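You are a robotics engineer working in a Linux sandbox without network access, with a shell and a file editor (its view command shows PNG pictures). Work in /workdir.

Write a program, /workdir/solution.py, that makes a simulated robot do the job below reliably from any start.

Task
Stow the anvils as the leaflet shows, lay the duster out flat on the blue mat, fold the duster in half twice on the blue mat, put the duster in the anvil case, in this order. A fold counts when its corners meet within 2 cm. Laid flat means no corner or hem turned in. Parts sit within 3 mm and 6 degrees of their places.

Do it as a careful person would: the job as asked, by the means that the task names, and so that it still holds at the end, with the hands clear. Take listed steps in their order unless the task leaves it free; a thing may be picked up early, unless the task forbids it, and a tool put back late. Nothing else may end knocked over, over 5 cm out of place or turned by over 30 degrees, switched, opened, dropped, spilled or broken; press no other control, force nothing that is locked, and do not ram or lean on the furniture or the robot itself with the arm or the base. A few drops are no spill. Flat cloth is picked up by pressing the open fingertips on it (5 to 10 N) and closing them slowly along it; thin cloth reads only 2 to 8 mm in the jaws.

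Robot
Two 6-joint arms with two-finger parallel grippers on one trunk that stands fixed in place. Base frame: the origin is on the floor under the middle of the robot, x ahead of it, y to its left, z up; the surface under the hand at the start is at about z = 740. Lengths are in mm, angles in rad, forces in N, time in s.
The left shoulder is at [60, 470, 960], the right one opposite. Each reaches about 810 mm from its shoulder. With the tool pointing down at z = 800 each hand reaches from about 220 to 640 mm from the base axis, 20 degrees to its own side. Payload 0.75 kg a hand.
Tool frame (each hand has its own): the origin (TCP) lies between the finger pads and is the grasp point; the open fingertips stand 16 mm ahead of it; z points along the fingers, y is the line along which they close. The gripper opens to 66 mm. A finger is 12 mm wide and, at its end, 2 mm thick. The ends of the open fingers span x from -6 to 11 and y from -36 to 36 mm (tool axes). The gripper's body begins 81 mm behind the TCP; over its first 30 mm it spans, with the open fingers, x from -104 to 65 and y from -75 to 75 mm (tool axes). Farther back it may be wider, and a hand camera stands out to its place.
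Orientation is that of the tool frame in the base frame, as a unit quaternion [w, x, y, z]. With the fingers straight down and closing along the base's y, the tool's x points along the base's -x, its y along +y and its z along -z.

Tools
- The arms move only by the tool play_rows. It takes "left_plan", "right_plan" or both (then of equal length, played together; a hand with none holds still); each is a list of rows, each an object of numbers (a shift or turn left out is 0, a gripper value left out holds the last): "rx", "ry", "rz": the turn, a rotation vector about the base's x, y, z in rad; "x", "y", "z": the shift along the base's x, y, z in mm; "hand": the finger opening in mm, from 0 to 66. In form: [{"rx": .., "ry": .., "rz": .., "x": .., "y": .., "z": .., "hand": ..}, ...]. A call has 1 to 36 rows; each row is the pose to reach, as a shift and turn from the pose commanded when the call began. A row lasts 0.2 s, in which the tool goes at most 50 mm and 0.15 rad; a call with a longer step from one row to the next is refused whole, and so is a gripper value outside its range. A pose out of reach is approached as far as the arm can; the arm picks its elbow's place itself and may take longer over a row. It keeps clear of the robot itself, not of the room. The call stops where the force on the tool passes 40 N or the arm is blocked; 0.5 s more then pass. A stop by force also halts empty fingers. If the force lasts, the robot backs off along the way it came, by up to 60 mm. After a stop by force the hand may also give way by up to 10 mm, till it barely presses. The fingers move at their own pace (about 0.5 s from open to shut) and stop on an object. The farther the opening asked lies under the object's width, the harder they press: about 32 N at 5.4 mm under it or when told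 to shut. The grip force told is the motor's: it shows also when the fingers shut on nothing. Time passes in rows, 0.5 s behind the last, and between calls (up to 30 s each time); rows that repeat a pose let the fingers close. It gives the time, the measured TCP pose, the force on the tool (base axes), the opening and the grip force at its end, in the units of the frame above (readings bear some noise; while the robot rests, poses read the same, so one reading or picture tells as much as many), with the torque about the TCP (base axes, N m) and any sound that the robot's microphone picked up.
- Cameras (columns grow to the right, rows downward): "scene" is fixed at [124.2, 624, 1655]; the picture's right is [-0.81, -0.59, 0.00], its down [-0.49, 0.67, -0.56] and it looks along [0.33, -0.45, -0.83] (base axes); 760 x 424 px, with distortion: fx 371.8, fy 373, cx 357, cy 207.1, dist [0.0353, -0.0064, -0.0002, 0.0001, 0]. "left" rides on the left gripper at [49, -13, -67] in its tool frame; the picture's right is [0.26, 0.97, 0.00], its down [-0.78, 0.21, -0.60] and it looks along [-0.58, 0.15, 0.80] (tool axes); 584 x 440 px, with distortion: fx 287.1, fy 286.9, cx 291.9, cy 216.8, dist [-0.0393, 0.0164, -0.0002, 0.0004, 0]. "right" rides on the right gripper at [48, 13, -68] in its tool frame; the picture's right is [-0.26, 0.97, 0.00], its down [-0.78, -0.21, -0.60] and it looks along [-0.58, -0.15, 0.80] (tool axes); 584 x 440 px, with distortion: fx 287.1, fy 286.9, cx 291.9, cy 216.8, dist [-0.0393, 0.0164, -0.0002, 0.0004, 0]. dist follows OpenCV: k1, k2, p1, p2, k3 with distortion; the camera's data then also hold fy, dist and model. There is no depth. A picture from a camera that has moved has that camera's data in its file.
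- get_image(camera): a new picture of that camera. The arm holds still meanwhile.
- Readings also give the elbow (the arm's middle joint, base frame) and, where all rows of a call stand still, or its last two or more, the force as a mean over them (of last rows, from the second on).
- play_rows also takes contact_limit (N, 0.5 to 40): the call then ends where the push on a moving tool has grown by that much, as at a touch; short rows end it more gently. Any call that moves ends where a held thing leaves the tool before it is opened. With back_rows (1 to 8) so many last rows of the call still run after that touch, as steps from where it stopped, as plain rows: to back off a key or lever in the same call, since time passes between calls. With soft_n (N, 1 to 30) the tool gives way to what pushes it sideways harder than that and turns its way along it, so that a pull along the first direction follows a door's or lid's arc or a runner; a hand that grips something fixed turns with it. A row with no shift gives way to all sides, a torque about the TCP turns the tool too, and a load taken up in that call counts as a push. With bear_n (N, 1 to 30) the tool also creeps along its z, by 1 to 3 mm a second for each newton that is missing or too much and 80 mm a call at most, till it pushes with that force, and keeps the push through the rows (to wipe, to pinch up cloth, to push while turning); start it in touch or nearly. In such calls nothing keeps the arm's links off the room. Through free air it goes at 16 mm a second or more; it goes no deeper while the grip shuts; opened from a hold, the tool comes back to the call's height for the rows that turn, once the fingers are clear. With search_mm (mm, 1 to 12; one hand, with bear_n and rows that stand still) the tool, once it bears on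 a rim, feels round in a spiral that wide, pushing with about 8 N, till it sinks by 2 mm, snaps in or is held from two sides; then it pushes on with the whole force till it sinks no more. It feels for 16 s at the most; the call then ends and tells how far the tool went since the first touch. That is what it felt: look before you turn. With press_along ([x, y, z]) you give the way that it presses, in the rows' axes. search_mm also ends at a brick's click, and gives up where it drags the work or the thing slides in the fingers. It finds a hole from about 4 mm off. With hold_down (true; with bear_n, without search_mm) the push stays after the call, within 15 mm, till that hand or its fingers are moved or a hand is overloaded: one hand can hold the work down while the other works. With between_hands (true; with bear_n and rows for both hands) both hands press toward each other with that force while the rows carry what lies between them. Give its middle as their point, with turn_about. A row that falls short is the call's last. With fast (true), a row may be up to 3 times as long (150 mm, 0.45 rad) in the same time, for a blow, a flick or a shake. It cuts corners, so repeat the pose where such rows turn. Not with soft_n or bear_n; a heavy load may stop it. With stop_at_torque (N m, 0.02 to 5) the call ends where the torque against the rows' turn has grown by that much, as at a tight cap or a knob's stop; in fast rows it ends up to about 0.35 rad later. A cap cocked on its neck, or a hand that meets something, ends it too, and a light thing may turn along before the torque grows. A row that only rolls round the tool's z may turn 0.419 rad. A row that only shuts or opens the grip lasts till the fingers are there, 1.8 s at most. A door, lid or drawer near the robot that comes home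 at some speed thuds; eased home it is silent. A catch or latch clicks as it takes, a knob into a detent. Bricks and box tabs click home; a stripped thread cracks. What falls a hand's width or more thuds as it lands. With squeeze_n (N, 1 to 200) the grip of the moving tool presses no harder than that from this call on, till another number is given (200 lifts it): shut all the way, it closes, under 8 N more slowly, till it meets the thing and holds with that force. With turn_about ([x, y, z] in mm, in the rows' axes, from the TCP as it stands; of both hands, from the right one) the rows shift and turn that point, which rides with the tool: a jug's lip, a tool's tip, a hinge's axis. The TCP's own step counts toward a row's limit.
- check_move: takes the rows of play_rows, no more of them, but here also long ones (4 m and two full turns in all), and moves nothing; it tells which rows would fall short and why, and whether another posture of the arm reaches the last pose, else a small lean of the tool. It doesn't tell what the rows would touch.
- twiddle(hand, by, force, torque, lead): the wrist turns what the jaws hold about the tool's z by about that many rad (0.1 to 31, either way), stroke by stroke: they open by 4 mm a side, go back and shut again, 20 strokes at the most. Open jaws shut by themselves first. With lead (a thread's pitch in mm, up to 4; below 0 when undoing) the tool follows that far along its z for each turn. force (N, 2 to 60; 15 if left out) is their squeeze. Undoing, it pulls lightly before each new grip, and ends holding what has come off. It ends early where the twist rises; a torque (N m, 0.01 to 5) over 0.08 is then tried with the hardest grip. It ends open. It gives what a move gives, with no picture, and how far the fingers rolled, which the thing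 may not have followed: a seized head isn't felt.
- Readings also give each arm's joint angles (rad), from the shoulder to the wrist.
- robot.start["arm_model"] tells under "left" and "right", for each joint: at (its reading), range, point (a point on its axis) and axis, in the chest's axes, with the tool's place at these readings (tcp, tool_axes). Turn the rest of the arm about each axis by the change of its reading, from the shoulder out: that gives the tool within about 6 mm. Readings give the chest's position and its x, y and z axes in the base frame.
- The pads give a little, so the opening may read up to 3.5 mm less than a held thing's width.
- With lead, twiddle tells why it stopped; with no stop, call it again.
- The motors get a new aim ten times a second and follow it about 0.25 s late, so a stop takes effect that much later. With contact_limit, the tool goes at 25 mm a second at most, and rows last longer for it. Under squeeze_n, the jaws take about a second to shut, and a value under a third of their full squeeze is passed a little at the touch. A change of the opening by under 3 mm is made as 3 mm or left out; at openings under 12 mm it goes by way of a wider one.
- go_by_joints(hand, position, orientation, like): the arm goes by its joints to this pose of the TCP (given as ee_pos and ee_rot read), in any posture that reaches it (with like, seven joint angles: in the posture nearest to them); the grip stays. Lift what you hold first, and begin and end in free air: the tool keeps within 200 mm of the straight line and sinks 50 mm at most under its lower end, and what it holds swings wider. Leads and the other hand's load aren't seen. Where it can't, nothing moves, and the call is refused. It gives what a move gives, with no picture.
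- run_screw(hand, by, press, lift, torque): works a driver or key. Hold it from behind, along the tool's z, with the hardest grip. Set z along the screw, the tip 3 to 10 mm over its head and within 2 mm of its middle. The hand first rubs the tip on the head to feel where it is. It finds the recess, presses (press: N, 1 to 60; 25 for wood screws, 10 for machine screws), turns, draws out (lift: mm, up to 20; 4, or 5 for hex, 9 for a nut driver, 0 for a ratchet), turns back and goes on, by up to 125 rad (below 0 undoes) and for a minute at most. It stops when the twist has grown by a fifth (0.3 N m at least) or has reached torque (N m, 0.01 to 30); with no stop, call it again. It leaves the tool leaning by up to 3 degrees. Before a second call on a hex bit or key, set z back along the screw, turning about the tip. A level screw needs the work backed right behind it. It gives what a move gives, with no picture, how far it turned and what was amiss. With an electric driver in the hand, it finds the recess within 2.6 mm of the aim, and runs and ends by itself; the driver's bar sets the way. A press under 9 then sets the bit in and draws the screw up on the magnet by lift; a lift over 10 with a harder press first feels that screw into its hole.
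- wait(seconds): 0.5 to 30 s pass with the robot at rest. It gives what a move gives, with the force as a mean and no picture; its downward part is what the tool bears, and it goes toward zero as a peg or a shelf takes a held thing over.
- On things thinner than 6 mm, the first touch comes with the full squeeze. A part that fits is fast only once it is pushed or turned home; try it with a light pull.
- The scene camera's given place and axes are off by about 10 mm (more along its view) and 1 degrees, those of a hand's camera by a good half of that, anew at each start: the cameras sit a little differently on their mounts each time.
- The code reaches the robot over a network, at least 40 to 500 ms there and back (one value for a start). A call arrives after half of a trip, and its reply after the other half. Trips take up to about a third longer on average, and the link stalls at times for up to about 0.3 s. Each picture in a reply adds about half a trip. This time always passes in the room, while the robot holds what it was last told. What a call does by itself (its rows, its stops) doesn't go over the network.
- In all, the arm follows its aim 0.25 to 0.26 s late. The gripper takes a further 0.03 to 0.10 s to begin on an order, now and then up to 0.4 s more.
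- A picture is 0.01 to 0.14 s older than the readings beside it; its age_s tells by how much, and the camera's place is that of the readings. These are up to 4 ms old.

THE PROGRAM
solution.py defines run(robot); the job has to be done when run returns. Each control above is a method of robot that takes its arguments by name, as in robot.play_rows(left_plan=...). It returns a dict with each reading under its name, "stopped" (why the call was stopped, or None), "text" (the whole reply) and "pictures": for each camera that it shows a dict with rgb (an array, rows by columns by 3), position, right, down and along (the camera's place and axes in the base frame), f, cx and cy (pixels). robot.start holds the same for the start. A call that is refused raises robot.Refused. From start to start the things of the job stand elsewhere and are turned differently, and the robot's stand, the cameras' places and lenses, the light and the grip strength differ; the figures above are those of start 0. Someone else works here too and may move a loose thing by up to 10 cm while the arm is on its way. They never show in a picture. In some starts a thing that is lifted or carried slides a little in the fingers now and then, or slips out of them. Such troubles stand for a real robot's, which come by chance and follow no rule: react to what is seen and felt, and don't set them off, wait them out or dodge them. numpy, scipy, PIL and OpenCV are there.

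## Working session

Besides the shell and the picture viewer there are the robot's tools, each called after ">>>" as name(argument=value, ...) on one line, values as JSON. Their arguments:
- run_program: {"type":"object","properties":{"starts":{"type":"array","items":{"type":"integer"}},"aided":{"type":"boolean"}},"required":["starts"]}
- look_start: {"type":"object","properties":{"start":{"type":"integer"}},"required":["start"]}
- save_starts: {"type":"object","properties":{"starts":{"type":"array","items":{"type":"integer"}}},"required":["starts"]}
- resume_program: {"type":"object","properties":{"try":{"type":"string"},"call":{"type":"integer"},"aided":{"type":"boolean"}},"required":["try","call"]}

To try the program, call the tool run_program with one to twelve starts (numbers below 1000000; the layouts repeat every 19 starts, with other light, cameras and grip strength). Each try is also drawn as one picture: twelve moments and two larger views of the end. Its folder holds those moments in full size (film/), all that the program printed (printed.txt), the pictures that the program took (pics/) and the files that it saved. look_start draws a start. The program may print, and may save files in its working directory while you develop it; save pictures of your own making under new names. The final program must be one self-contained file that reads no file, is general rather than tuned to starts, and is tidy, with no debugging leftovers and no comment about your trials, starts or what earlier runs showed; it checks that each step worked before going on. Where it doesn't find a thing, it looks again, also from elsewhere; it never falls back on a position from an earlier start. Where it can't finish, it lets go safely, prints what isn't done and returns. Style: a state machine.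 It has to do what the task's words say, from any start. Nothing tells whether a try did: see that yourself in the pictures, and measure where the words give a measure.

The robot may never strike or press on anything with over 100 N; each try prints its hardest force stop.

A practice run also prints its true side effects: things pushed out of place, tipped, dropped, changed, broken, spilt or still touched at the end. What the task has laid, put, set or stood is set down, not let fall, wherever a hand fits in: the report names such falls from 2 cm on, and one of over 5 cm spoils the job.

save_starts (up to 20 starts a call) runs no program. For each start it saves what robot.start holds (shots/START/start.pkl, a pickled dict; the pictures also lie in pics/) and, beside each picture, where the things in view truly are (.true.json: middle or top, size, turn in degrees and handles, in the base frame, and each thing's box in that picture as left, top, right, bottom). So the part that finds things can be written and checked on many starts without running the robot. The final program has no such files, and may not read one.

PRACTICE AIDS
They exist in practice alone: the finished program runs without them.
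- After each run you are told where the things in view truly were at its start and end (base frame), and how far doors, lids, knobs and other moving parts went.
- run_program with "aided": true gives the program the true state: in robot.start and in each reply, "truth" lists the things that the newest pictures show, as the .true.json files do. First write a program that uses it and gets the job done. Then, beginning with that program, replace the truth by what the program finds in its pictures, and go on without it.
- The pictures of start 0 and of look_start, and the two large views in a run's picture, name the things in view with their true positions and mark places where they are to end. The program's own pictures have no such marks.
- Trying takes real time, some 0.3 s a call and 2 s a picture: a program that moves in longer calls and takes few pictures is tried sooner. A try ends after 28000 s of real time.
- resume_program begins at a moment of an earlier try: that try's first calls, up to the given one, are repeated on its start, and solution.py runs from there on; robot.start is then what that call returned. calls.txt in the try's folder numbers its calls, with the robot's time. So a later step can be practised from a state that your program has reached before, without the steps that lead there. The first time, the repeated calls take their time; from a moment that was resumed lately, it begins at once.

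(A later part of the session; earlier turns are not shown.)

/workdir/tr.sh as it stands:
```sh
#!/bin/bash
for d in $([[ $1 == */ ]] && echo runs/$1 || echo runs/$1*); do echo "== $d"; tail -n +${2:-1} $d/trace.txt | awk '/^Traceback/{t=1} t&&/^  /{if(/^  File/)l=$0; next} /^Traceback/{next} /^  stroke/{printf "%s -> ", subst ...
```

View /workdir/tmp/a.png

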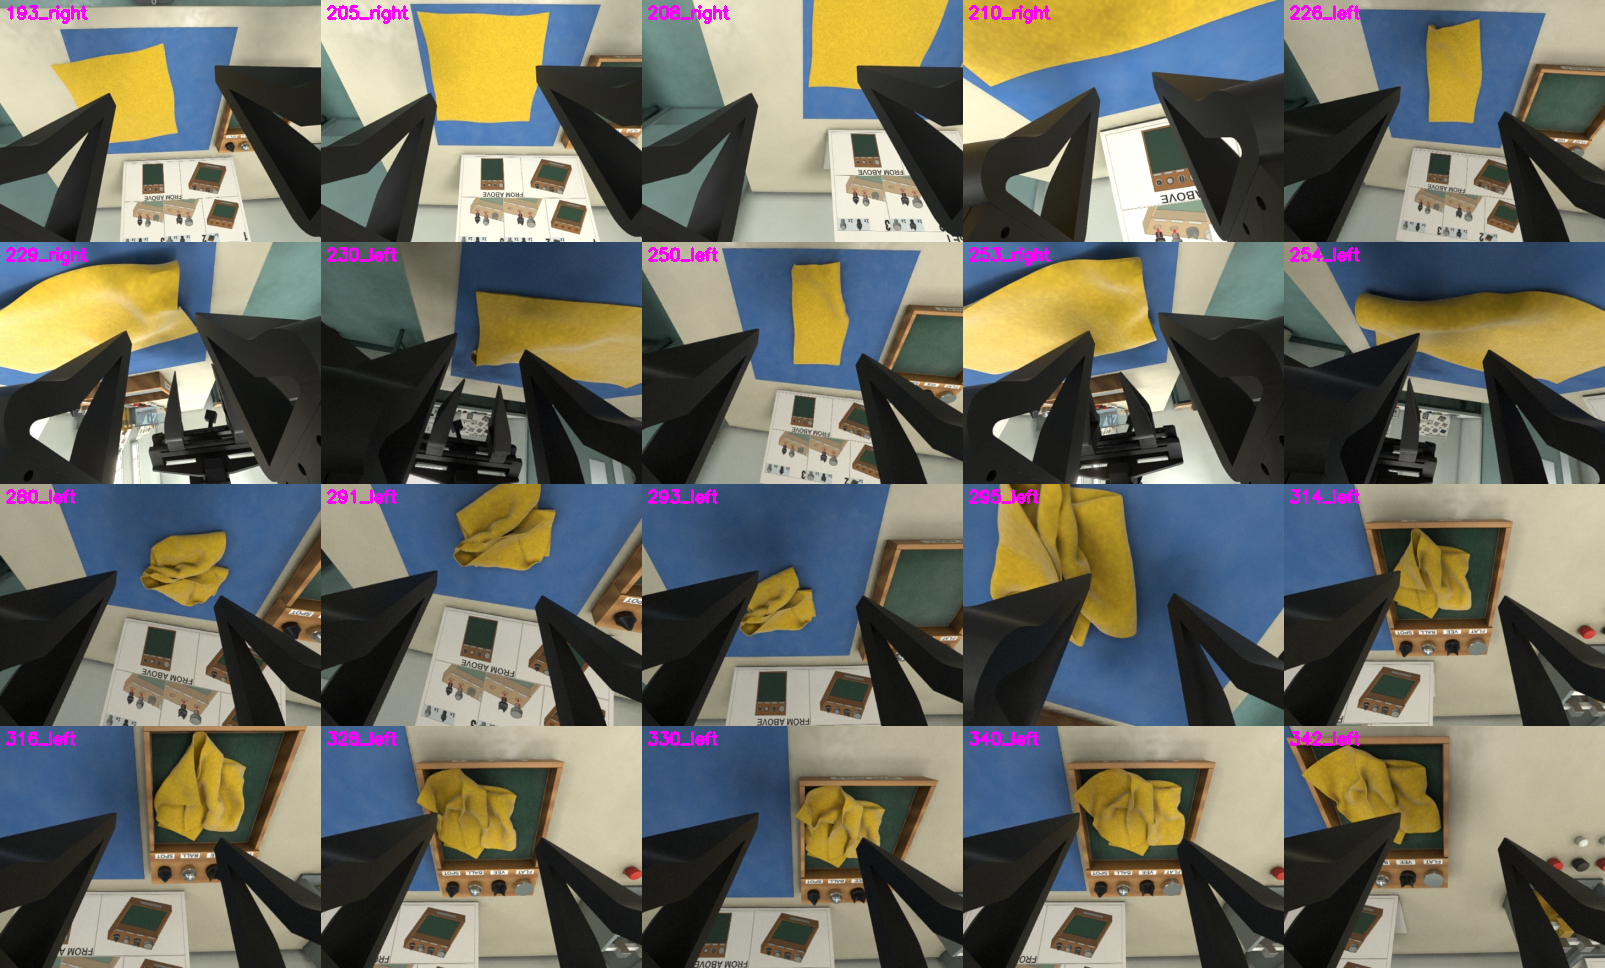

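```bash
cd /workdir; wc -l src/*; cat src/60_duster.py
```

```text
   160 src/10_head.py
   265 src/20_view.py
    69 src/25_outline.py
   154 src/27_anvil.py
   292 src/30_arm.py
   232 src/40_rig.py
   333 src/50_anvilwork.py
   115 src/55_tow.py
   518 src/60_duster.py
    76 src/70_job.py
  2214 total
def pinch_hold(arm, point, across, facing, tilt=0.0):
    """A hold that closes along across, with both tips on the cloth, tilted as far as reach needs.

    Of the two ways to turn the hand it takes the one nearer to the heading facing.
    """
    yaw = facing + wrap(heading(across) + np.pi / 2 - facing, np.pi)
    options = [(each, 0.0) for each in np.arange(tilt, 34 * DEG, DEG)]
    options += [(34 * DEG, share) for share in np.linspace(0, 1, 21)]
    for each, share in options:
        axes = tool_axes(yaw + share * wrap(arm.bearing(point) - yaw), each)
        if arm.spare(point, axes) > 0:
            break
    return point, axes


def fold_line(firsts, seconds):
    """A point on the line that best mirrors some corners onto others, and the way across it."""
    firsts, seconds = np.array(firsts), np.array(seconds)
    middle = (firsts + seconds).mean(axis=0) / 2

    def miss(across):
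        return (length(firsts - 2 * np.outer((firsts - middle) @ across, across) - seconds) ** 2).sum()

    angles = heading((seconds - firsts).sum(axis=0)) + np.linspace(-0.1, 0.1, 81)
    return middle, min(map(toward, angles), key=miss)


class Bite:
    """A hold on an edge of several layers: one finger pins them, the other sweeps in over the mat."""

    def __init__(self, point, axes, outward, thickness):
        self.point, self.axes, self.thickness = point, axes, thickness
        self.outward = axes[:, 1] * np.sign(axes[:, 1] @ outward)

    def hold(self, gap, lead=0.0):
        gap = max(gap, 3)
        lean = turn(np.cross(UP, self.outward) * self.thickness / max(gap, 17))
        return self.point + self.outward * (gap - lead) - lean @ self.outward * gap / 2, lean @ self.axes


class DusterStates:
    """The states that lay out, fold and stow the duster. Each returns the next state."""

    STEPS = "laying the duster flat", "the first fold", "the second fold", "putting the duster in the case"

    def __init__(self, rig, then):
        self.rig, self.then = rig, then
        self.left, self.right = (rig.arms[side] for side in SIDES)
        self.places = rig.calibration
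        mat = self.places.mat
        # Off the robot's middle, where one arm can reach past the other.
        self.goal = np.array([mat[0] - 47, np.copysign(np.clip(abs(mat[1]), 70, 82), mat[1]), 0.0])
        self.towing = Towing(self.places, self.goal)
        self.middle = to_base(mat, (-20, -MAT_HALF - 60, MAT_TOP))
        self.outline = None
        self.stage = self.check_flat
        self.smoothed = []
        self.towed_from, self.slack = self.middle, 0.0
        self.far_end, self.squarings = None, 0
        self.holds = {}

    # Looking.

    def survey(self, z=MAT_TOP + 1, height=313.0):
        """Look at the duster from as many places as it takes to see all of its outline."""
        arm, other = (self.left, self.right) if self.middle[1] > -30 else (self.right, self.left)
        self.rig.park(other)
        outline, targets = Outline(self.places.mat, z), [self.middle]
        elsewhere = [to_base(self.places.mat, (0, y, z)) for y in (-300, 0, 150 * arm.sign)]
        for _ in range(6):
            point = at_height(targets[-1] + (-0.39 * height, 10 * arm.sign, 0), MAT_TOP + height)
            point[:2] = np.clip(point[0], 270, 480), arm.sign * max(arm.sign * point[1], -40)
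            self.rig.reach({arm: (point, tool_axes(-0.26 * arm.sign, -0.06))}, OPEN)
            outline.add(self.rig.look(arm))
            unseen = outline.points[outline.hidden] if outline.area > 4000 else np.array(elsewhere)
            if not len(unseen):
                break
            targets.append(unseen[cdist(unseen, targets).min(axis=1).argmax()])
        if outline.area < 4000:
            raise GiveUp("the duster is nowhere to be seen")
        self.outline, self.middle = outline, outline.middle()
        return outline.corners()

    def glance(self, arm, z=MAT_TOP + 1):
        """The part of the outline that a hand sees from just above its hold."""
        outline = Outline(self.places.mat, z).add(self.rig.look(arm))
        if outline.area < 1000:
            raise Hitch("the duster is not under the hand")
        return outline

    def place(self):
        """The open duster's x, y and yaw, from its left hem."""
        far, near = self.outline.corners()[:2]
        along = level(far - near)
        return np.r_[((far + near) / 2 + np.cross(along, UP) * CLOTH / 2)[:2], heading(along)]

    # Moving.

    def nearer_arm(self, point):
        return min((self.left, self.right), key=lambda arm: arm.distance(point))

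    def stroke(self, arm, start, end, force=4.5, step=10.0):
        """Slide the top layer under the shut fingertips; the hand is led on by as much as it trails."""
        start, shift = at_height(start, max(self.places.surface(start), MAT_TOP)), at_height(end - start, 0)
        homeward = (arm.distance(start) - arm.distance(end)) / length(shift)
        holds = {arm: (start, tool_axes(arm.bearing(start) - 0.3 * arm.sign, np.sign(homeward) * 6 * DEG))}
        self.rig.park(self.left if arm is self.right else self.right)
        self.rig.reach(moved(holds, UP * 50), 0)
        # An arm that draws back loses some of its press to its joints' friction.
        self.rig.touch(holds, force + 3.5 * max(homeward, 0))
        end, led, lack = arm.tip() + shift, holds, shift
        for _ in range(3):
            self.rig.carry(led, moved(led, lack), step=step)
            led, lack = moved(led, lack), at_height(end - arm.tip(), 0)
            if length(lack) < step / 3:
                break
        self.rig.lift(moved(holds, shift + UP * 50), step=20)

    def pinch(self, holds, lift):
        """Press the open fingertips on the cloth, shut and lift them; harder where they get nothing."""
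        rig, gap = self.rig, max(arm.gap for arm in holds)
        self.holds = empty = holds
        for force in (5.0, 7.5, 10.0):
            with suppress(Slip):
                rig.touch(empty, force)
                rig.grip(empty, [0, 0])
                if not self.empty_holds():
                    rig.lift(moved(holds, lift))
            empty = self.empty_holds()
            if not empty:
                return moved(holds, lift)
            rig.grip(empty, [gap])
        raise Hitch("the fingers get no hold on the duster")

    def gather(self, bites, force, creep):
        """Press down on bites, by arm, and shut the fingers so that the inner ones stay put.

        The mat's friction holds a hand back, so it is led by as much as it is found to trail.
        """
        rig, gap = self.rig, max(arm.gap for arm in bites)
        self.holds = {arm: bite.hold(gap) for arm, bite in bites.items()}
        rig.touch(self.holds, force)
        leads, presses = dict.fromkeys(bites, 5.0), {arm: arm.press for arm in bites}
        for rows in (1, *[2] * 9):
            gaps = [each * (each > 9) for each in gap - 4 * np.arange(1, rows + 1)]
            try:
                self.work_fingers(bites, gaps, leads)
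                gap = gaps[-1]
            except Slip:
                gap = max(arm.gap for arm in bites)
            if not gap:
                break
            for arm, bite in bites.items():
                leads[arm] += 0.8 * (arm.tip() - bite.hold(arm.gap, creep)[0]) @ bite.outward
                arm.press = presses[arm]
        rig.wait(0.5)
        self.take_hold({arm: bite.hold(0) for arm, bite in bites.items()})

    def work_fingers(self, bites, gaps, leads):
        poses = {arm: [arm.tip_pose(*bites[arm].hold(gap, leads[arm])) for gap in gaps] for arm in bites}
        self.rig.follow(poses, gaps)

    def unroll(self, holds, way):
        """Open the fingers only toward a way, so that the gathered cloth springs out that way."""
        bites = {arm: Bite(*hold, way, 0.0) for arm, hold in holds.items()}
        self.holds = {}
        self.work_fingers(bites, [16, 24, 32, 40], Counter())
        self.rig.rise(bites, 45)

    def brush(self, arm, point, way, facing, reach):
        """Pin the cloth with one finger, and with the other brush it down so far along a way."""
        bite = Bite(point, pinch_hold(arm, point + 24 * way, way, facing)[1], way, -3.0)
        self.rig.park(self.left if arm is self.right else self.right)
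        self.rig.reach(moved({arm: bite.hold(12)}, UP * 42), 12)
        self.rig.touch({arm: bite.hold(12)}, 3.0)
        self.work_fingers({arm: bite}, np.arange(18, reach + 1, 4.5), {arm: -5.0})
        return bite

    def bend_back(self, arm, bite):
        """Bend a brushed hem back a little, or it keeps the bend that the fingers gave it."""
        bite.thickness, arm.press = 0.5, arm.press + 3
        self.work_fingers({arm: bite}, [45, 45], {arm: -2.0})
        self.work_fingers({arm: bite}, [41, 39, 37], {arm: 1.0})

    def empty_holds(self):
        return {arm: hold for arm, hold in self.holds.items() if arm.gap < 0.8 or arm.squeeze < 1.5}

    def take_hold(self, holds):
        self.holds = holds
        for arm in holds:
            arm.press = 0.0
        self.check_hold()

    def check_hold(self):
        if self.empty_holds():
            raise Hitch("the fingers hold no cloth")

    def release(self, gap=40.0):
        arms, self.holds = list(self.holds), {}
        self.rig.grip(arms, [gap])
        self.rig.rise(arms, 60)

    def drape(self, start, end, way):
        """Lift the held line till both halves hang, and sweep it along a way down to a point."""
        first, second = (point for point, _ in start.values())
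        swing = turn(UP * wrap(heading(way) + np.pi / 2 - heading(first - second), np.pi))

        def stage(back, height):
            shift = at_height(end, MAT_TOP + height) - way * back - swing @ (first + second) / 2
            holds = {arm: (swing @ point + shift, swing @ axes) for arm, (point, axes) in start.items()}
            return self.rig.apart(holds)

        stages = [stage(*each) for each in ((165, 146), (135, 116), (85, 72), (35, 30), (0, 9))]
        self.rig.carry(start, self.rig.apart(moved(start, UP * (MAT_TOP + 140 - first[2]))), stages[0])
        self.rig.wait(1.0)
        self.check_hold()
        self.rig.carry(*stages, step=12)
        self.middle = at_height(end - way * CLOTH / 4, MAT_TOP)
        self.release()

    def let_go(self):
        """Lay back what is held after a hitch; returns the state to go on with."""
        holds, self.holds = self.holds, {}
        with suppress(Hitch):
            if any(arm.gap > 0.8 and arm.tip()[2] > MAT_TOP + 8 for arm in holds):
                now = {arm: (arm.tip(), arm.pose()[1]) for arm in holds}
                clear = moved(now, UP * max(WALL_TOP + 14 - min(arm.tip()[2] for arm in holds), 0))
                self.rig.carry(now, clear, moved(holds, UP * 48), moved(holds, UP * 8), step=12)
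        with suppress(Hitch):
            if holds:
                self.rig.grip(holds, [40])
        for arm in sorted((self.left, self.right), key=lambda arm: -arm.tip()[0]):
            if arm.tip()[2] < WALL_TOP + 20:
                self.rig.rise([arm], 60)
        return self.stage

    def undone(self):
        stages = self.check_flat, self.check_first_fold, self.check_second_fold, self.check_stowed
        return self.STEPS[stages.index(self.stage) :]

    # Laying it flat.

    def lift_corner(self):
        """Carry the near left corner over the mat's edge, so that the hem follows at a slant."""
        arm, (far, near) = self.right, self.outline.corners()[:2]
        along = level(far - near)
        inward = unit(along + np.cross(along, UP))
        shift = (75 - to_own(self.places.mat, near)[1] - MAT_HALF) * np.array([-0.4, 1, 0])
        shift[0] = max(shift[0], -160 - to_own(self.places.mat, near)[0])

        def hold(corner):
            point = at_height(corner + 20 * inward + 14 * along, BENCH + 1)
            return {arm: pinch_hold(arm, point, along, arm.bearing(point))}

        self.rig.reach(moved(hold(near), UP * 72), 36)
        closer = self.glance(arm)
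        with suppress(Hitch):  # a finger may hide the corner's very tip
            near = closer.corner(-inward)
        holds = hold(near)
        lifted = self.pinch(holds, np.array([0, 10, 40]))
        path = 0.6 * shift + UP * 40, shift + UP * 8
        self.rig.carry(lifted, *(moved(holds, by) for by in path), step=10)
        self.holds = {}
        # Opened under pressure, the fingers draw the pinched ridge flat again.
        self.rig.touch(moved(holds, shift + UP), 5.0)
        self.rig.grip(holds, [14, 20, 26, 32, 38, 42])
        self.rig.rise(holds, 60)
        self.middle = self.middle + shift / 2
        return self.check_flat

    def ready_to_fold(self):
        """Whether the duster lies all on the mat, where both hands can take it squarely."""
        place, inside = self.place(), self.places.mat_depth(self.outline.corners()).min()
        if inside < 1 or length(place[:2] - self.goal[:2]) > 35 or abs(place[2]) > 7 * DEG:
            return False
        holds, room = self.plan_first_fold()
        return room > 2.5 and all(abs(axes[:, 1] @ toward(place[2])) < 5 * DEG for _, axes in holds.values())

    def check_flat(self):
        corners = self.survey()
        short = CLOTH - length(corners[:2] - corners[2:]).min() / np.sqrt(2)
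        on_bench = to_own(self.places.mat, corners)[:, 1].min() > BENCH_RIGHT + 20
        if on_bench and short > min(8 + 0.7 * len(self.smoothed), 11.5) and self.plan_smoothing():
            return self.smooth_duster
        return self.fold_once if short < 11.5 and self.ready_to_fold() else self.tow_duster

    def tow_duster(self):
        place = self.place()
        stroke = self.towing.first_stroke(place, self.outline)
        if stroke is None:
            return self.lift_corner
        arm, start, end = stroke
        # The cloth stretches before it follows, so a stroke is longer after one that left it in place.
        stayed = length(self.middle - self.towed_from) < 4
        self.slack = min(self.slack + 8, 24) if stayed else 6.0 * (length(end - start) < 15)
        self.towed_from = self.middle
        self.stroke(arm, start, end + self.slack * unit(end - start), 4.5 + 2 * stayed)
        self.middle = at_height(place + 0.8 * (end - start), MAT_TOP)
        return self.check_flat

    def plan_smoothing(self):
        """A corner by which to draw out the shorter diagonal, and the stroke; not the last one again."""
        corners, options = self.outline.corners(), []
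        shorter = length(corners[:2] - corners[2:]).argmin()
        for index, arm in product({shorter, shorter + 2} - set(self.smoothed[-1:]), self.rig.arms.values()):
            span = corners[index] - corners[index - 2]
            start = corners[index] - 26 * level(span)
            end = start + level(span) * min(1.5 * (CLOTH * np.sqrt(2) - length(span)) + 12, 90)
            inside = self.places.mat_depth(np.array([start, end])).min()
            if inside > 5 and arm.distance(end) < np.clip(arm.distance(start), 600, 700):
                options.append((inside - arm.distance(end), index, (arm, start, end)))
        return options and max(options, key=lambda option: option[0])[1:]

    def smooth_duster(self):
        corner, stroke = self.plan_smoothing()
        self.smoothed.append(corner)
        self.stroke(*stroke, step=7)
        return self.check_flat

    # Folding it.

    def plan_first_fold(self):
        """Holds on both ends of the duster's middle line, the far one first, and how much room they leave."""
        far_left, near_left, near_right, far_right = self.outline.corners()
        near, far = (self.right, self.left) if self.goal[1] > 0 else (self.left, self.right)
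        middle, across = fold_line([far_right, near_right], [far_left, near_left])
        along, middle = np.cross(across, UP), at_height(middle, MAT_TOP)
        far_hold = pinch_hold(far, middle + 124 * along + (far is self.left) * across, across, 0.0)
        point, options = middle - 122 * along + 1.6 * near.sign * across, []
        for tilt in np.arange(8, 33, 3) * DEG:
            holds = {far: far_hold, near: pinch_hold(near, point, across, 0.0, tilt)}
            readings = self.rig.readings(holds)
            points, radii = near.body(readings[near], 36)
            to_platform = (box_distance(points, *PLATFORM) - radii).min()
            options.append((holds, min(self.rig.room(readings, 4.0, as_read=True) - 32, 1.3 * to_platform)))
        return max(options, key=lambda option: option[1])

    def fold_once(self):
        holds, _ = self.plan_first_fold()
        self.rig.reach(moved(holds, UP * 60), 36)
        if not self.glance(next(iter(holds))).lies_on(self.outline):
            raise Hitch("the duster has moved")
        # The crease goes where both hands reach it, with room for the left hand beside the case.
        y = 0.0 if self.goal[1] > 0 else 0.55 * self.places.mat[1] - 52
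        self.stage = self.check_first_fold
        self.drape(self.pinch(holds, UP * 40), np.array([self.goal[0] + 6, y, 0]), toward(-np.pi / 2))
        return self.stage

    def crease(self):
        """The x, y and yaw of the middle of the first crease."""
        ahead = toward(self.outline.yaw())
        near, far = (self.outline.edge(self.middle + by * ahead, np.cross(ahead, UP)) for by in (-80, 80))
        return np.r_[(near + far)[:2] / 2, heading(far - near)]

    def check_first_fold(self):
        self.survey(MAT_TOP + 2)
        if self.outline.area > 0.8 * CLOTH**2:
            self.stage = self.check_flat
            return self.stage
        if not self.outline.fits(CLOTH, CLOTH / 2):
            raise GiveUp("the first fold has gone wrong")
        return self.fold_twice

    def fold_twice(self):
        """Take both layers of the near end, beside its crease and its hem, and lay it on the far end."""
        rig, crease, deep, gap = self.rig, self.crease(), 35, 43
        ahead, side = toward(crease[2]), toward(crease[2] + np.pi / 2)
        lanes = {self.right: to_base(crease, (0, 21, 0)), self.left: to_base(crease, (0, 118, 0))}
        spots = {arm: self.outline.edge(lane, -ahead) for arm, lane in lanes.items()}
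        self.far_end = at_height(self.outline.corners()[[0, 3]].mean(axis=0), crease[2])

        def bite(arm, edge):
            point = at_height(edge + deep * ahead, MAT_TOP)
            return Bite(*pinch_hold(arm, point, ahead, -np.pi / 2 * arm.sign, 33 * DEG), -ahead, 1.4)

        rig.reach(moved({arm: bite(arm, spot).hold(gap) for arm, spot in spots.items()}, UP * 45), gap)
        edges = {arm: self.glance(arm).edge(spot, -ahead) for arm, spot in spots.items()}
        if max(length(edges[arm] - spots[arm]) for arm in spots) > 12:
            raise Hitch("the duster has moved")
        bites = {arm: bite(arm, edge) for arm, edge in edges.items()}
        self.gather(bites, 3.8, creep=2.5)

        travel = (CLOTH - 2 * deep + 3) * ahead + side
        # A hand that has to lean out to reach twists its hold, which shifts the corners.
        spares = {arm: arm.spare(each.point + travel, each.axes) for arm, each in bites.items()}
        leans = {arm: np.clip(-spare / 40, 0, 1) for arm, spare in spares.items()}
        travel = travel - leans[self.left] * (side + 8 * ahead) - 2 * leans[self.right] * ahead

        def stage(share, height):
            shift = share * travel + UP * height
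            shifts = {self.right: shift, self.left: shift - 6 * side}
            return rig.apart({arm: (each.point + shifts[arm], each.axes) for arm, each in bites.items()})

        arc = (0.1, 33), (0.28, 72), (0.52, 88), (0.74, 68), (0.92, 30), (1, 13)
        stages = [stage(*each) for each in arc]
        rig.lift(stages[0])
        self.check_hold()
        rig.carry(*stages, step=13)
        landed = rig.settle(stages[-1])
        self.check_hold()
        self.middle = self.middle + ahead * CLOTH / 4
        self.stage = self.check_second_fold
        self.unroll(landed, ahead)
        point = stage(1, 3)[self.left][0] - 16 * ahead
        arm = self.nearer_arm(point)
        self.bend_back(arm, self.brush(arm, point, ahead, -np.pi / 2 * arm.sign, 45))
        rig.rise([arm], 70)
        return self.stage

    def overhangs(self):
        """How far the top half reaches beyond the bottom half's far end, on the right and on the left."""
        x, y, _ = to_own(self.far_end, self.outline.points).T
        lanes = [x[abs(y - lane) < 28] for lane in (-40, 40)]
        # A duster that has slid as a whole is no longer than a square one.
        return np.array([min(x.max() - 3, 1.7 * (np.ptp(x) - 126)) if len(x) else 0 for x in lanes])

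    def check_second_fold(self):
        self.middle[1] = max(self.middle[1], -25)
        self.survey(MAT_TOP + 6, 190)
        if to_own(self.places.case, self.outline.points)[:, 1].max() > -CASE_HALF:
            self.stage = self.check_stowed
            return self.stage
        if self.outline.area > 0.42 * CLOTH**2:
            self.stage = self.check_first_fold
            return self.stage
        if not self.outline.fits(CLOTH / 2, CLOTH / 2):
            raise GiveUp("the second fold has gone wrong")
        return self.square_fold if self.overhangs().max() > 15 and self.squarings < 3 else self.stow_duster

    def square_fold(self):
        """Slide the top half back by as much as it overhangs."""
        right, left = np.maximum(self.overhangs(), 0)
        lane, shift = 40 * (left - right) / (left + right), max(right, left)
        self.squarings += 1
        start, end = to_base(self.far_end, [(shift - 40, lane, 0), (-40, lane, 0)])
        self.stroke(self.nearer_arm(start), start, end, force=3.5, step=6)
        return self.stage

    # Putting it away.

    def stow_duster(self):
        """Take the duster by its second crease, which holds all four layers, and draw it into the tray."""
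        arm, rig, case = self.left, self.rig, self.places.case
        ahead, deep, gap = toward(self.outline.yaw()), 32, 52
        edge = self.outline.edge(self.middle + (0, np.clip(-50 - self.middle[1], 0, 15), 0), -ahead)
        _, axes = pinch_hold(arm, edge + (deep - 8) * ahead, ahead, -np.pi / 2)
        tilt = np.arccos(-axes[2, 2])
        # Turned half round, the wrist has more roll left; a hand that leans far needs the room instead.
        roll, yaw = turn(UP * np.pi), -np.pi
        if tilt >= 30 * DEG:
            roll, yaw = np.eye(3), arm.bearing(to_base(case, (-35, 45, 0))) - 143 * DEG
        axes = axes @ roll

        def bite(edge):
            return Bite(at_height(edge + deep * ahead, MAT_TOP + 1), axes, -ahead, 4.0)

        rig.park(self.right)
        rig.reach(moved({arm: bite(edge).hold(gap)}, UP * 60), gap)
        closer = self.glance(arm, MAT_TOP + 12).edge(edge, -ahead)
        if length((closer - edge)[:2]) > 20:
            raise Hitch("the duster has moved")
        self.gather({arm: bite(closer)}, 3.5, creep=2.0)

        # The duster swings round behind the hand, which turns with it.
        turned = tool_axes(yaw, min(tilt, 12 * DEG)) @ roll
        end = Bite(to_base(case, (-44, 78 - deep, FELT_TOP + 10)), turned, toward(np.pi / 2), 4.0)
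        (x, y, _), over = to_own(case, self.holds[arm][0]), WALL_TOP + 14
        back = np.interp(y, (-290, -250), (58, 76))
        path = (
            ((x - 15, y, MAT_TOP + 18), 0.0),
            ((x - back + 10, y + 35, MAT_TOP + 28), 0.2),
            ((x - back, y + 85, over), 0.5),
            ((x - back + 15, y + 140, over), 0.8),
            ((8 - back, -60, over), 1.0),
            ((-26 - back / 3, -5, WALL_TOP), 1.0),
        )
        ends = self.holds[arm], end.hold(0)
        stages = [{arm: (to_base(case, point), between(*ends, share)[1])} for point, share in path]
        rig.carry(self.holds, stages[0], step=12)
        self.check_hold()
        rig.carry(*stages[:4], step=12)
        self.check_hold()
        rig.carry(*stages[3:], {arm: end.hold(0)}, step=12)
        self.check_hold()
        self.middle, self.holds, self.stage = to_base(case, (-40, 0, FELT_TOP)), {}, self.check_stowed
        self.work_fingers({arm: end}, [14, 20, 26, 32], Counter())
        rig.rise([arm], 60)
        return self.smooth_in_tray

    def smooth_in_tray(self):
        """Brush the top layer, which the hold has drawn up, out from the crease to the corners."""
        corner = to_own(self.places.case, self.survey(FELT_TOP + 6, 190)[3])
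        x, y = np.clip(corner[:2] + (-24, 52), (-30, -16), (22, 15))
        point, way = to_base(self.places.case, (x, y, FELT_TOP + 3)), toward(self.outline.yaw() - np.pi / 2)
        for back in (40, 0):
            self.brush(self.left, point - back * way, way, 0.0, 63)
            self.rig.rise([self.left], 60)
        return self.stage

    def slide_in(self):
        """Slide a duster that still lies over the tray's wall all the way in."""
        own = to_own(self.places.case, self.outline.points)
        y = own[:, 1].max() - 25
        if not -60 < y < 48:
            raise GiveUp("the duster hangs over the case's wall")
        x = np.clip(own[own[:, 1] > y, 0].mean(), -95, 20)
        self.stroke(self.left, *to_base(self.places.case, [(x, y, 0), (-38, 58, 0)]))
        return self.stage

    def check_stowed(self):
        self.survey(FELT_TOP + 6, 190)
        if box_distance(to_own(self.places.case, self.outline.points), *TRAY).max() > 14:
            return self.slide_in
        if not self.outline.fits(CLOTH / 2, CLOTH / 2):
            raise GiveUp("the duster has come unfolded")
        return self.then
```

```bash
cd /workdir; cat src/25_outline.py; ls; ls runs 2>/dev/null | tail -15; cat dev/ed.py; cat final.sh; cat src/70_job.py
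```

```text
class Outline:
    """The duster's outline on a level surface, pieced together from views on a 1 mm grid."""

    def __init__(self, mat, z):
        spans = np.arange(BENCH_FRONT - 6, 290), np.arange(BENCH_RIGHT, 480), [z]
        self.grid = to_base(mat, np.dstack(np.meshgrid(*spans)))
        self.cloth = np.zeros(self.grid.shape[:2], bool)
        self.range = np.full(self.cloth.shape, np.inf)
        self.points, self.hidden, self.area = np.zeros((0, 3)), np.zeros(0, bool), 0.0

    def add(self, view):
        """Take from a view the cells that no view has shown from about as near."""
        pixels = view.project(self.grid)
        distance = length(self.grid - view.place)
        fresh = view.shows(pixels) & (distance < 0.7 * self.range)
        yellow = sample(ndimage.binary_opening(view.has(YELLOW)).astype(np.float32), pixels)
        self.cloth[fresh], self.range[fresh] = yellow[fresh] > 0.5, distance[fresh]
        mask = cv2.morphologyEx(self.cloth.astype(np.uint8), cv2.MORPH_CLOSE, np.ones((3, 3)))
        loops = cv2.findContours(mask, cv2.RETR_EXTERNAL, cv2.CHAIN_APPROX_NONE)[0]
        if loops:
            loop = max(loops, key=cv2.contourArea)
            cells = loop[:, 0, 1], loop[:, 0, 0]
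            self.points, self.area = self.grid[cells], cv2.contourArea(loop)
            self.ranges = ndimage.minimum_filter(self.range, 5)[cells]
            self.hidden = ndimage.maximum_filter(np.isinf(self.range), 5)[cells]
        return self

    def middle(self):
        return (self.points.min(axis=0) + self.points.max(axis=0)) / 2

    def yaw(self):
        return wrap(cv2.minAreaRect(np.float32(self.points[:, :2]))[2] * DEG, np.pi / 2)

    def fits(self, long, short):
        """Whether the outline is about a rectangle with these sides."""
        sides = sorted(cv2.minAreaRect(np.float32(self.points[:, :2]))[1])
        return np.allclose(sides, (short, long), atol=40) and 0.82 < self.area / (long * short) < 1.18

    def depth(self, point):
        """How far a point lies inside the outline."""
        return cv2.pointPolygonTest(np.float32(self.points[::3, :2]), point[:2].tolist(), True)

    def lies_on(self, other):
        """Whether the edges seen from close by are where another outline has them."""
        edges = self.points[~self.hidden & (self.ranges < 220)]
        return len(edges) > 0 and np.percentile(cdist(edges, other.points).min(axis=1), 80) < 7

    def corner(self, way):
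        """The corner that lies farthest along a way, with what the picture's blur takes off it."""
        out = self.points @ way
        tip = out > out.max() - 1.5
        if self.hidden[tip].any():
            raise Hitch("a corner of the duster is hidden")
        return self.points[tip].mean(axis=0) + way * (1.0 + self.ranges[tip].mean() / 250)

    def corners(self):
        """The far left, near left, near right and far right corner."""
        angles = self.yaw() + np.arange(45, 360, 90) * DEG
        return np.array([self.corner(toward(angle)) for angle in angles])

    def edge(self, point, way):
        """Where the line through a point leaves the outline along a way."""
        offsets = self.points[~self.hidden] - point
        on_line = abs(offsets @ np.cross(way, UP)) < 8
        if not on_line.any():
            raise Hitch("an edge of the duster is hidden")
        return point + way * (offsets[on_line] @ way).max()


calls.py
crop.py
dev
final.sh
hang.py
lab
last.py
lastpics.py
lp.py
mk.sh
old
pics
runs
sc.py
shots
show.py
solution.py
src
start0
tf.sh
tmp
top.py
tr.sh
trace.txt
ts.sh
x.sh
zoom.py
074_start219
074_start221
074_start225
075_start304
075_start305
075_start306
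075_start307
075_start308
075_start309
075_start310
075_start311
075_start312
075_start313
075_start314
075_start315
def sub(f,*pairs):
    import glob; f=(glob.glob('/workdir/src/'+f+'*') or [f])[0]
    s=open(f).read()
    for a,b in zip(pairs[::2],pairs[1::2]):
        assert a in s,(f,a); s=s.replace(a,b)
    open(f,'w').write(s)
def put(f,name,text):
    """replace a method or function by name"""
    import glob,re; f=(glob.glob('/workdir/src/'+f+'*') or [f])[0]; s=open(f).read()
    m=re.search(r'^( *)def '+name+r'\(.*?\n(?=\n+ {0,%d}\S|\n*\Z)'%(len(re.search(r'^( *)def '+name+r'\(',s,re.M).group(1))),s,re.M|re.S)
    open(f,'w').write(s[:m.start()]+text.strip('\n')+'\n'*bool(text)+s[m.end()+(not text):])
#!/bin/bash
# clean build: no dev harness, defaults inlined
cd /workdir; cat src/*.py | sed -E "s/V\.get\('[a-z]+', ([-0-9.]+)\)/\1/g; s/\+ -([0-9])/- \1/g" > solution.py; python -c "import solution"; grep -n "V\.get" solution.py; python -m pyflakes solution.py 2>/dev/null
# ---------------------------------------------------------------- the job


class Job:
    """The state machine. A state is a method that does one step and returns the next state."""

    MOST_VISITS, MOST_HITCHES = 40, 12

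    def __init__(self, robot):
        self.robot, self.rig = robot, Rig(robot)
        self.part = None

    def get_bearings(self):
        """Find the mat and the case, and learn the arms' errors by looking at them."""
        rig, places = self.rig, self.rig.calibration
        left, right = rig.arms.values()

        def overview(arm, y):
            point = np.array([330, y, 1100])
            rig.take_aim(arm, arm.solve(point, tool_axes(-0.4 * arm.sign, -0.2)))
            view = rig.picture(arm.side)
            places.fit_mount(arm.side, view)
            return view

        for side in SIDES:
            places.fit_mount(side, View(self.robot.start["pictures"][side]))
        from_right = overview(right, -240)
        for y in (220, 100, 340):
            if places.begin(left.side, overview(left, y)):
                break
        else:
            raise GiveUp("the mat and the case are nowhere to be seen")
        places.update(right.side, from_right)
        for arm in (right, left):
            low = np.array([450, places.mat[1] * 0.3 + 120 * arm.sign, 920])
            rig.go({arm: arm.solve(low, tool_axes(-0.1 * arm.sign, 0.15))})
            rig.look(arm)
            rig.park(right)
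        self.part = AnvilStates(rig, then=self.turn_to_duster)
        return self.part.find_anvil

    def turn_to_duster(self):
        self.part = DusterStates(self.rig, then=None)
        return self.part.check_flat

    def run(self):
        state, visits, hitches = self.get_bearings, Counter(), 0
        try:
            while state:
                visits[state] += 1
                if visits[state] > self.MOST_VISITS:
                    raise GiveUp(f"the step {state.__name__} doesn't succeed")
                try:
                    state = state()
                except (Hitch, self.robot.Refused) as hitch:
                    print(f"Hitch in {state.__name__}: {hitch}")
                    hitches += 1
                    if hitches > self.MOST_HITCHES or not self.part:
                        raise GiveUp(hitch) from hitch
                    state = self.part.let_go
        except GiveUp as reason:
            self.give_up(reason)
        for arm in self.rig.arms.values():
            with suppress(Hitch, self.robot.Refused):
                self.rig.park(arm)

    def give_up(self, reason):
        undone = self.part.undone() if self.part else ["stowing the anvils", *DusterStates.STEPS]
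        print(f"Stopped: {reason}. Not done: {', '.join(undone)}.")
        if self.part:
            with suppress(GiveUp, Hitch, self.robot.Refused):
                self.part.let_go()


def run(robot):
    Job(robot).run()
```

```bash
cd /workdir; ls runs/075_start309; ls dev; for d in runs/074_*; do echo $d; grep -iE "corner|spread|fold2|TR " $d/printed.txt | tail -8 | cut -c1-220; done | head -90
```

```text
calls.txt
film
film.png
pics
printed.txt
solution.py
a1.py
a2.py
adata.py
base0.py
bite.py
c0.py
c2.py
c3.py
c4.py
c5.py
c6.py
c7.py
cl.py
corner.py
dry.py
e1.py
e10.py
e11.py
e12.py
e13.py
e14.py
e15.py
e16.py
e17.py
e18.py
e2.py
e3.py
e4.py
e5.py
e6.py
e7.py
e8.py
e9.py
ed.py
f1.py
full.py
g1.py
g2.py
hang.py
k1.py
kin.py
meet.py
mock.py
off.py
outl.py
pin.py
rec.py
res.py
scoop.py
setup.py
skew.py
t1.py
tri.py
util.py
x1.py
runs/074_start190
runs/074_start193
runs/074_start196
runs/074_start197
runs/074_start200
runs/074_start202
runs/074_start204
runs/074_start206
runs/074_start209
runs/074_start219
runs/074_start221
runs/074_start225
```

```bash
cd /workdir; grep -l own_corners runs/075_start309/* 2>/dev/null; cat tf.sh; cat ts.sh
```

```text
#!/bin/bash
# trace without the towing lines (only the last flat check)
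for d in runs/$1*; do ./tr.sh ${d#runs/}/ ${2:-1} 200 | awk '/^==/{next} / flat \[/{f=$0; sub(/.*-> /,"",f); n++; next} {if(f){print "x" n, f; f=""}; print} END{if(f)print "x" n, f}' | sed 's/ slid[^e].*//; s/PRINT //; s/_fold//; s/DCB-A//' | cut -c1-${3:-130}; done
#!/bin/bash
./tf.sh $1 1 ${2:-110} | sed 's/CDA-B//; s/  */ /g; s/\. / /g; s/\.\]/]/g; s/\[ /[/g' | tr '\n' '|' | sed 's/layout/\nL/g; s/ |/|/g'; echo
```

```bash
cd /workdir; cat tr.sh; ./tf.sh 074 1 150 | grep -E "layout|second|stow|tray|smooth" | cut -c1-170; ./tf.sh 073 1 150 | grep -E "layout|second|stow|tray|smooth" | cut -c1-170
```

```text
#!/bin/bash
for d in $([[ $1 == */ ]] && echo runs/$1 || echo runs/$1*); do echo "== $d"; tail -n +${2:-1} $d/trace.txt | awk '/^Traceback/{t=1} t&&/^  /{if(/^  File/)l=$0; next} /^Traceback/{next} /^  stroke/{printf "%s -> ", substr($0,10); next} {if(t&&l){print l; l=""} print}' | sed 's/, /,/g; s/\. \+/ /g; s/\.\]/]/g; s/\[ \+/[/g; s/  \+/ /g' | cut -c1-${3:-150}; done
layout 0 lanes=(0,22)
119 second 19.1 [535 57] 1 [2 -4 1] [13 -3 3] [7 -13 5] t25 MAX 16 
163 stowed 19.4 [484 321] -7 [4 2 1] [1 8 4] [27 5 4] t33 MAX 28 
layout 3 lanes=(0,22) wide=62
132 second 19.3 [527 65] 2 [7 -8 1] [10 -16 1] [-1 -0 20] t24 MAX 27 
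176 stowed 20.0 [496 369] -4 [10 8 0] [19 10 0] [3 10 19] t28 MAX 25 
layout 6 lanes=(22,0)
117 second 18.8 [522 -66] 0 [0 -7 2] [14 9 4] [5 6 9] t24 MAX 21 
163 stowed 19.0 [492 164] -1 [5 3 2] [-2 10 5] [18 -13 10] t30 MAX 31 
layout 7 lanes=(22,0)
137 second 18.9 [534 -9] 1 [-2 -6 0] [9 -3 2] [6 -4 6] t23 MAX 12 
183 stowed 16.8 [490 263] -25 [1 1 2] [-2 2 1] [8 -13 45] t50 MAX 48 
layout 10 lanes=(22,0)
114 second 18.3 [524 -4] 0 [2 -7 2] [9 4 4] [8 -3 8] t25 MAX 13 
 [144] Hitch in smooth_in_tray: stopped in row 9 (left hand): the held thing left the tool; the commanded pose is now the measured one
144 let_go check_stowed
148 let_go check_stowed
layout 12 lanes=(0,22)
109 second 19.1 [529 -60] 0 [-1 -7 1] [13 6 3] [4 6 15] t22 MAX 20 
159 stowed 19.9 [500 180] -1 [2 11 1] [-8 22 1] [10 -1 10] t27 MAX 31 
layout 14 lanes=(22,0)
117 second 18.5 [519 -67] -2 [2 0 2] [5 6 4] [2 -1 14] t26 MAX 14 
166 stowed 19.2 [497 167] -5 [4 0 2] [4 -5 14] [17 -15 14] t34 MAX 27 
layout 16 lanes=(22,0)
123 second 18.6 [529 -8] 1 [5 -4 1] [15 4 1] [8 -6 14] t27 MAX 18 
 [167] Hitch in smooth_in_tray: stopped in row 9 (left hand): the held thing left the tool; the commanded pose is now the measured one
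167 let_go check_stowed
168 stowed 18.2 [526 283] -4 [-0 4 0] [-4 23 0] [-0 33 1] t48 MAX 33 
layout 0 lanes=(22,0)
 [112] Stopped: the duster has moved Not done: laying the duster flat,the first fold,the second fold,putting the duster in the case.
layout 10 lanes=(22,0) wide=62
108 second 18.7 [521 -4] 0 [-0 -5 2] [9 -1 10] [2 -10 8] t22 MAX 13 
150 stowed 18.7 [494 266] -1 [4 2 2] [0 13 10] [8 13 27] t34 MAX 31 
layout 12 lanes=(0,22) wide=62
101 second 18.5 [531 -62] -1 [1 -3 2] [9 7 5] [-1 -5 6] t25 MAX 16 
146 stowed 19.9 [501 180] -0 [-1 8 2] [-10 12 5] [7 2 13] t31 MAX 21 
layout 16 lanes=(0,22) wide=62
120 second 18.6 [533 -6] -0 [2 -5 2] [7 -3 4] [-3 -9 7] t19 MAX 12 
162 stowed 19.1 [497 274] -5 [5 -4 2] [-7 -3 4] [8 -13 13] t29 MAX 20 
layout 17
187 second 18.3 [525 -4] 1 [-0 -5 2] [7 4 3] [1 -3 12] t25 MAX 13 
 File "solution.py",line 2093,in smooth_in_tray
layout 0 cut=18
118 second 20.1 [523 63] 0 [13 -6 0] [-1 -18 2] [4 1 8] t21 MAX 21 
 File "solution.py",line 2093,in smooth_in_tray
layout 1 anv=1
layout 3
110 second 18.7 [523 55] -1 [-5 -15 0] [8 -4 4] [-2 -11 9] t27 MAX 17 
 File "solution.py",line 2093,in smooth_in_tray
layout 7 cut=18
131 second 18.1 [520 -11] 1 [0 -3 2] [1 3 7] [-0 3 10] t20 MAX 10 
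 File "solution.py",line 2093,in smooth_in_tray
layout 8
152 second 19.0 [524 -64] 3 [2 -4 2] [-3 2 14] [-20 -6 18] t24 MAX 28 
 File "solution.py",line 2093,in smooth_in_tray
layout 10
110 second 18.4 [524 -6] 0 [2 -4 1] [5 -0 12] [8 6 14] t24 MAX 17 
 File "solution.py",line 2093,in smooth_in_tray
layout 12
92 second 18.6 [530 -61] 2 [2 -8 2] [9 -0 5] [-4 -13 8] t24 MAX 19 
 File "solution.py",line 2093,in smooth_in_tray
layout 13 cut=18
134 second 18.6 [525 -39] 3 [-1 -3 2] [8 6 6] [0 -1 13] t25 MAX 13 
 File "solution.py",line 2093,in smooth_in_tray
layout 15 anv=1
layout 16 cut=18
109 second 18.4 [527 -10] 3 [1 -6 1] [5 -3 3] [3 -7 7] t27 MAX 10 
 File "solution.py",line 2093,in smooth_in_tray
layout 18
129 second 19.0 [533 -9] 1 [0 -4 2] [19 7 5] [3 -2 18] t26 MAX 22 
 File "solution.py",line 2093,in smooth_in_tray
```

```bash
cd /workdir; grep -n "travel = " tmp/src_07[1-5]/60* runs/074_start190/solution.py runs/073_start*/solution.py | head -20; grep -n "near.sign" tmp/src_07[1-5]/60*; cat dev/skew.py | head -40
```

```text
tmp/src_071/60_duster.py:378:        travel = (CLOTH - 2 * deep - 4) * ahead + 3 * side
tmp/src_071/60_duster.py:381:        travel = travel - leans[self.left] * (7 * side + 5 * ahead) - 2 * leans[self.right] * ahead
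tmp/src_072/60_duster.py:378:        travel = (CLOTH - 2 * deep + 3) * ahead + 4 * side
tmp/src_072/60_duster.py:381:        travel = travel - leans[self.left] * (7 * side + 11 * ahead) - 2 * leans[self.right] * ahead
tmp/src_073/60_duster.py:382:        travel = (CLOTH - 2 * deep + 4) * ahead + 2 * side
tmp/src_073/60_duster.py:385:        travel = travel - leans[self.left] * (2 * side + 10 * ahead) - 2 * leans[self.right] * ahead
tmp/src_074/60_duster.py:392:        travel = (CLOTH - 2 * deep + 4) * ahead + 2 * side
tmp/src_074/60_duster.py:395:        travel = travel - leans[self.left] * (3 * side + 8 * ahead) - 2 * leans[self.right] * ahead
tmp/src_075/60_duster.py:383:        travel = (CLOTH - 2 * deep + 3) * ahead + side
tmp/src_075/60_duster.py:387:        travel = travel - leans[self.left] * (side + 8 * ahead) - 2 * leans[self.right] * ahead
runs/074_start190/solution.py:2005:        travel = (CLOTH - 2 * deep + 4) * ahead + 2 * side
runs/074_start190/solution.py:2008:        travel = travel - leans[self.left] * (3 * side + 8 * ahead) - 2 * leans[self.right] * ahead
runs/073_start169/solution.py:1995:        travel = (CLOTH - 2 * deep + 4) * ahead + 2 * side
runs/073_start169/solution.py:1998:        travel = travel - leans[self.left] * (2 * side + 10 * ahead) - 2 * leans[self.right] * ahead
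runs/073_start171/solution.py:1995:        travel = (CLOTH - 2 * deep + 4) * ahead + 2 * side
runs/073_start171/solution.py:1998:        travel = travel - leans[self.left] * (2 * side + 10 * ahead) - 2 * leans[self.right] * ahead
runs/073_start172/solution.py:1995:        travel = (CLOTH - 2 * deep + 4) * ahead + 2 * side
runs/073_start172/solution.py:1998:        travel = travel - leans[self.left] * (2 * side + 10 * ahead) - 2 * leans[self.right] * ahead
runs/073_start174/solution.py:1995:        travel = (CLOTH - 2 * deep + 4) * ahead + 2 * side
runs/073_start174/solution.py:1998:        travel = travel - leans[self.left] * (2 * side + 10 * ahead) - 2 * leans[self.right] * ahead
tmp/src_071/60_duster.py:323:        point, options = middle - 122 * along + (2.5 * near.sign + 1.5) * across, []
tmp/src_072/60_duster.py:323:        point, options = middle - 122 * along + 2 * near.sign * across, []
tmp/src_073/60_duster.py:327:        point, options = middle - 122 * along + 1.6 * near.sign * across, []
tmp/src_074/60_duster.py:337:        point, options = middle - 122 * along + 1.6 * near.sign * across, []
tmp/src_075/60_duster.py:329:        point, options = middle - 122 * along + 1.6 * near.sign * across, []
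import sys; sys.path.insert(0,'/workdir/dev')
from util import *
source(globals())
ims=[];lab=[]
for d in sorted(sum([glob.glob(f'/workdir/runs/{r}*') for r in sys.argv[1:]],[])):
    d=d.split('/')[-1]; L=load(d); X=extra(d)
    ks=lambda s:[k for k in X if isinstance(k,str) and k.startswith('truth:check_'+s)]
    if not ks('second') or len(ks('first'))>1: continue
    C,T=X[ks('first')[0]]; T2=X[ks('second')[0]][1]; a=int(ks('first')[0].split('@')[1]); b=int(ks('second')[0].split('@')[1])
    n=[n for n in range(a,b) if 'left_plan' in L[n][2] and L[n][2]['left_plan'][-1].get('hand')==0][0]
    m=[n for n in range(a,b) if 'right_plan' in L[n][2] and L[n][2]['right_plan'][-1].get('hand')==0][-1]
    c=Calibration(L[0][1]); c.state[:]=X[max(k for k in X if isinstance(k,int) and k<b+5)]['state']
    def tip(s,n): c.arms[s].read(L[n][1]); return c.arms[s].tip()
    ac=level(T[1]+T[2]-T[0]-T[3]); al=np.cross(UP,ac); M=T.mean(0); M[2]=742; F=np.c_[ac,al,UP]
    w=[n for n in range(a,b) if L[n][0]=='wait'][0]
    print(d[9:],'R',(tip('right',m)-M)@F,'L',(tip('left',n)-M)@F,'hang',(tip('left',w)-tip('right',w)),'g%.1f'%L[n][1]['left_finger_gap'],'B-A',(T2[2]-T2[3])[:2].round(),'C-D',(T2[1]-T2[0])[:2].round())
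    for k in range(w,w+5):
        for cam,p in L[k][1].get('pictures',{}).items():
            if cam!='scene': ims.append(p['rgb'][:260]); lab.append(d[9:]+cam[0])
sheet(ims,'/workdir/tmp/a.png',4,lab,0.6)
```

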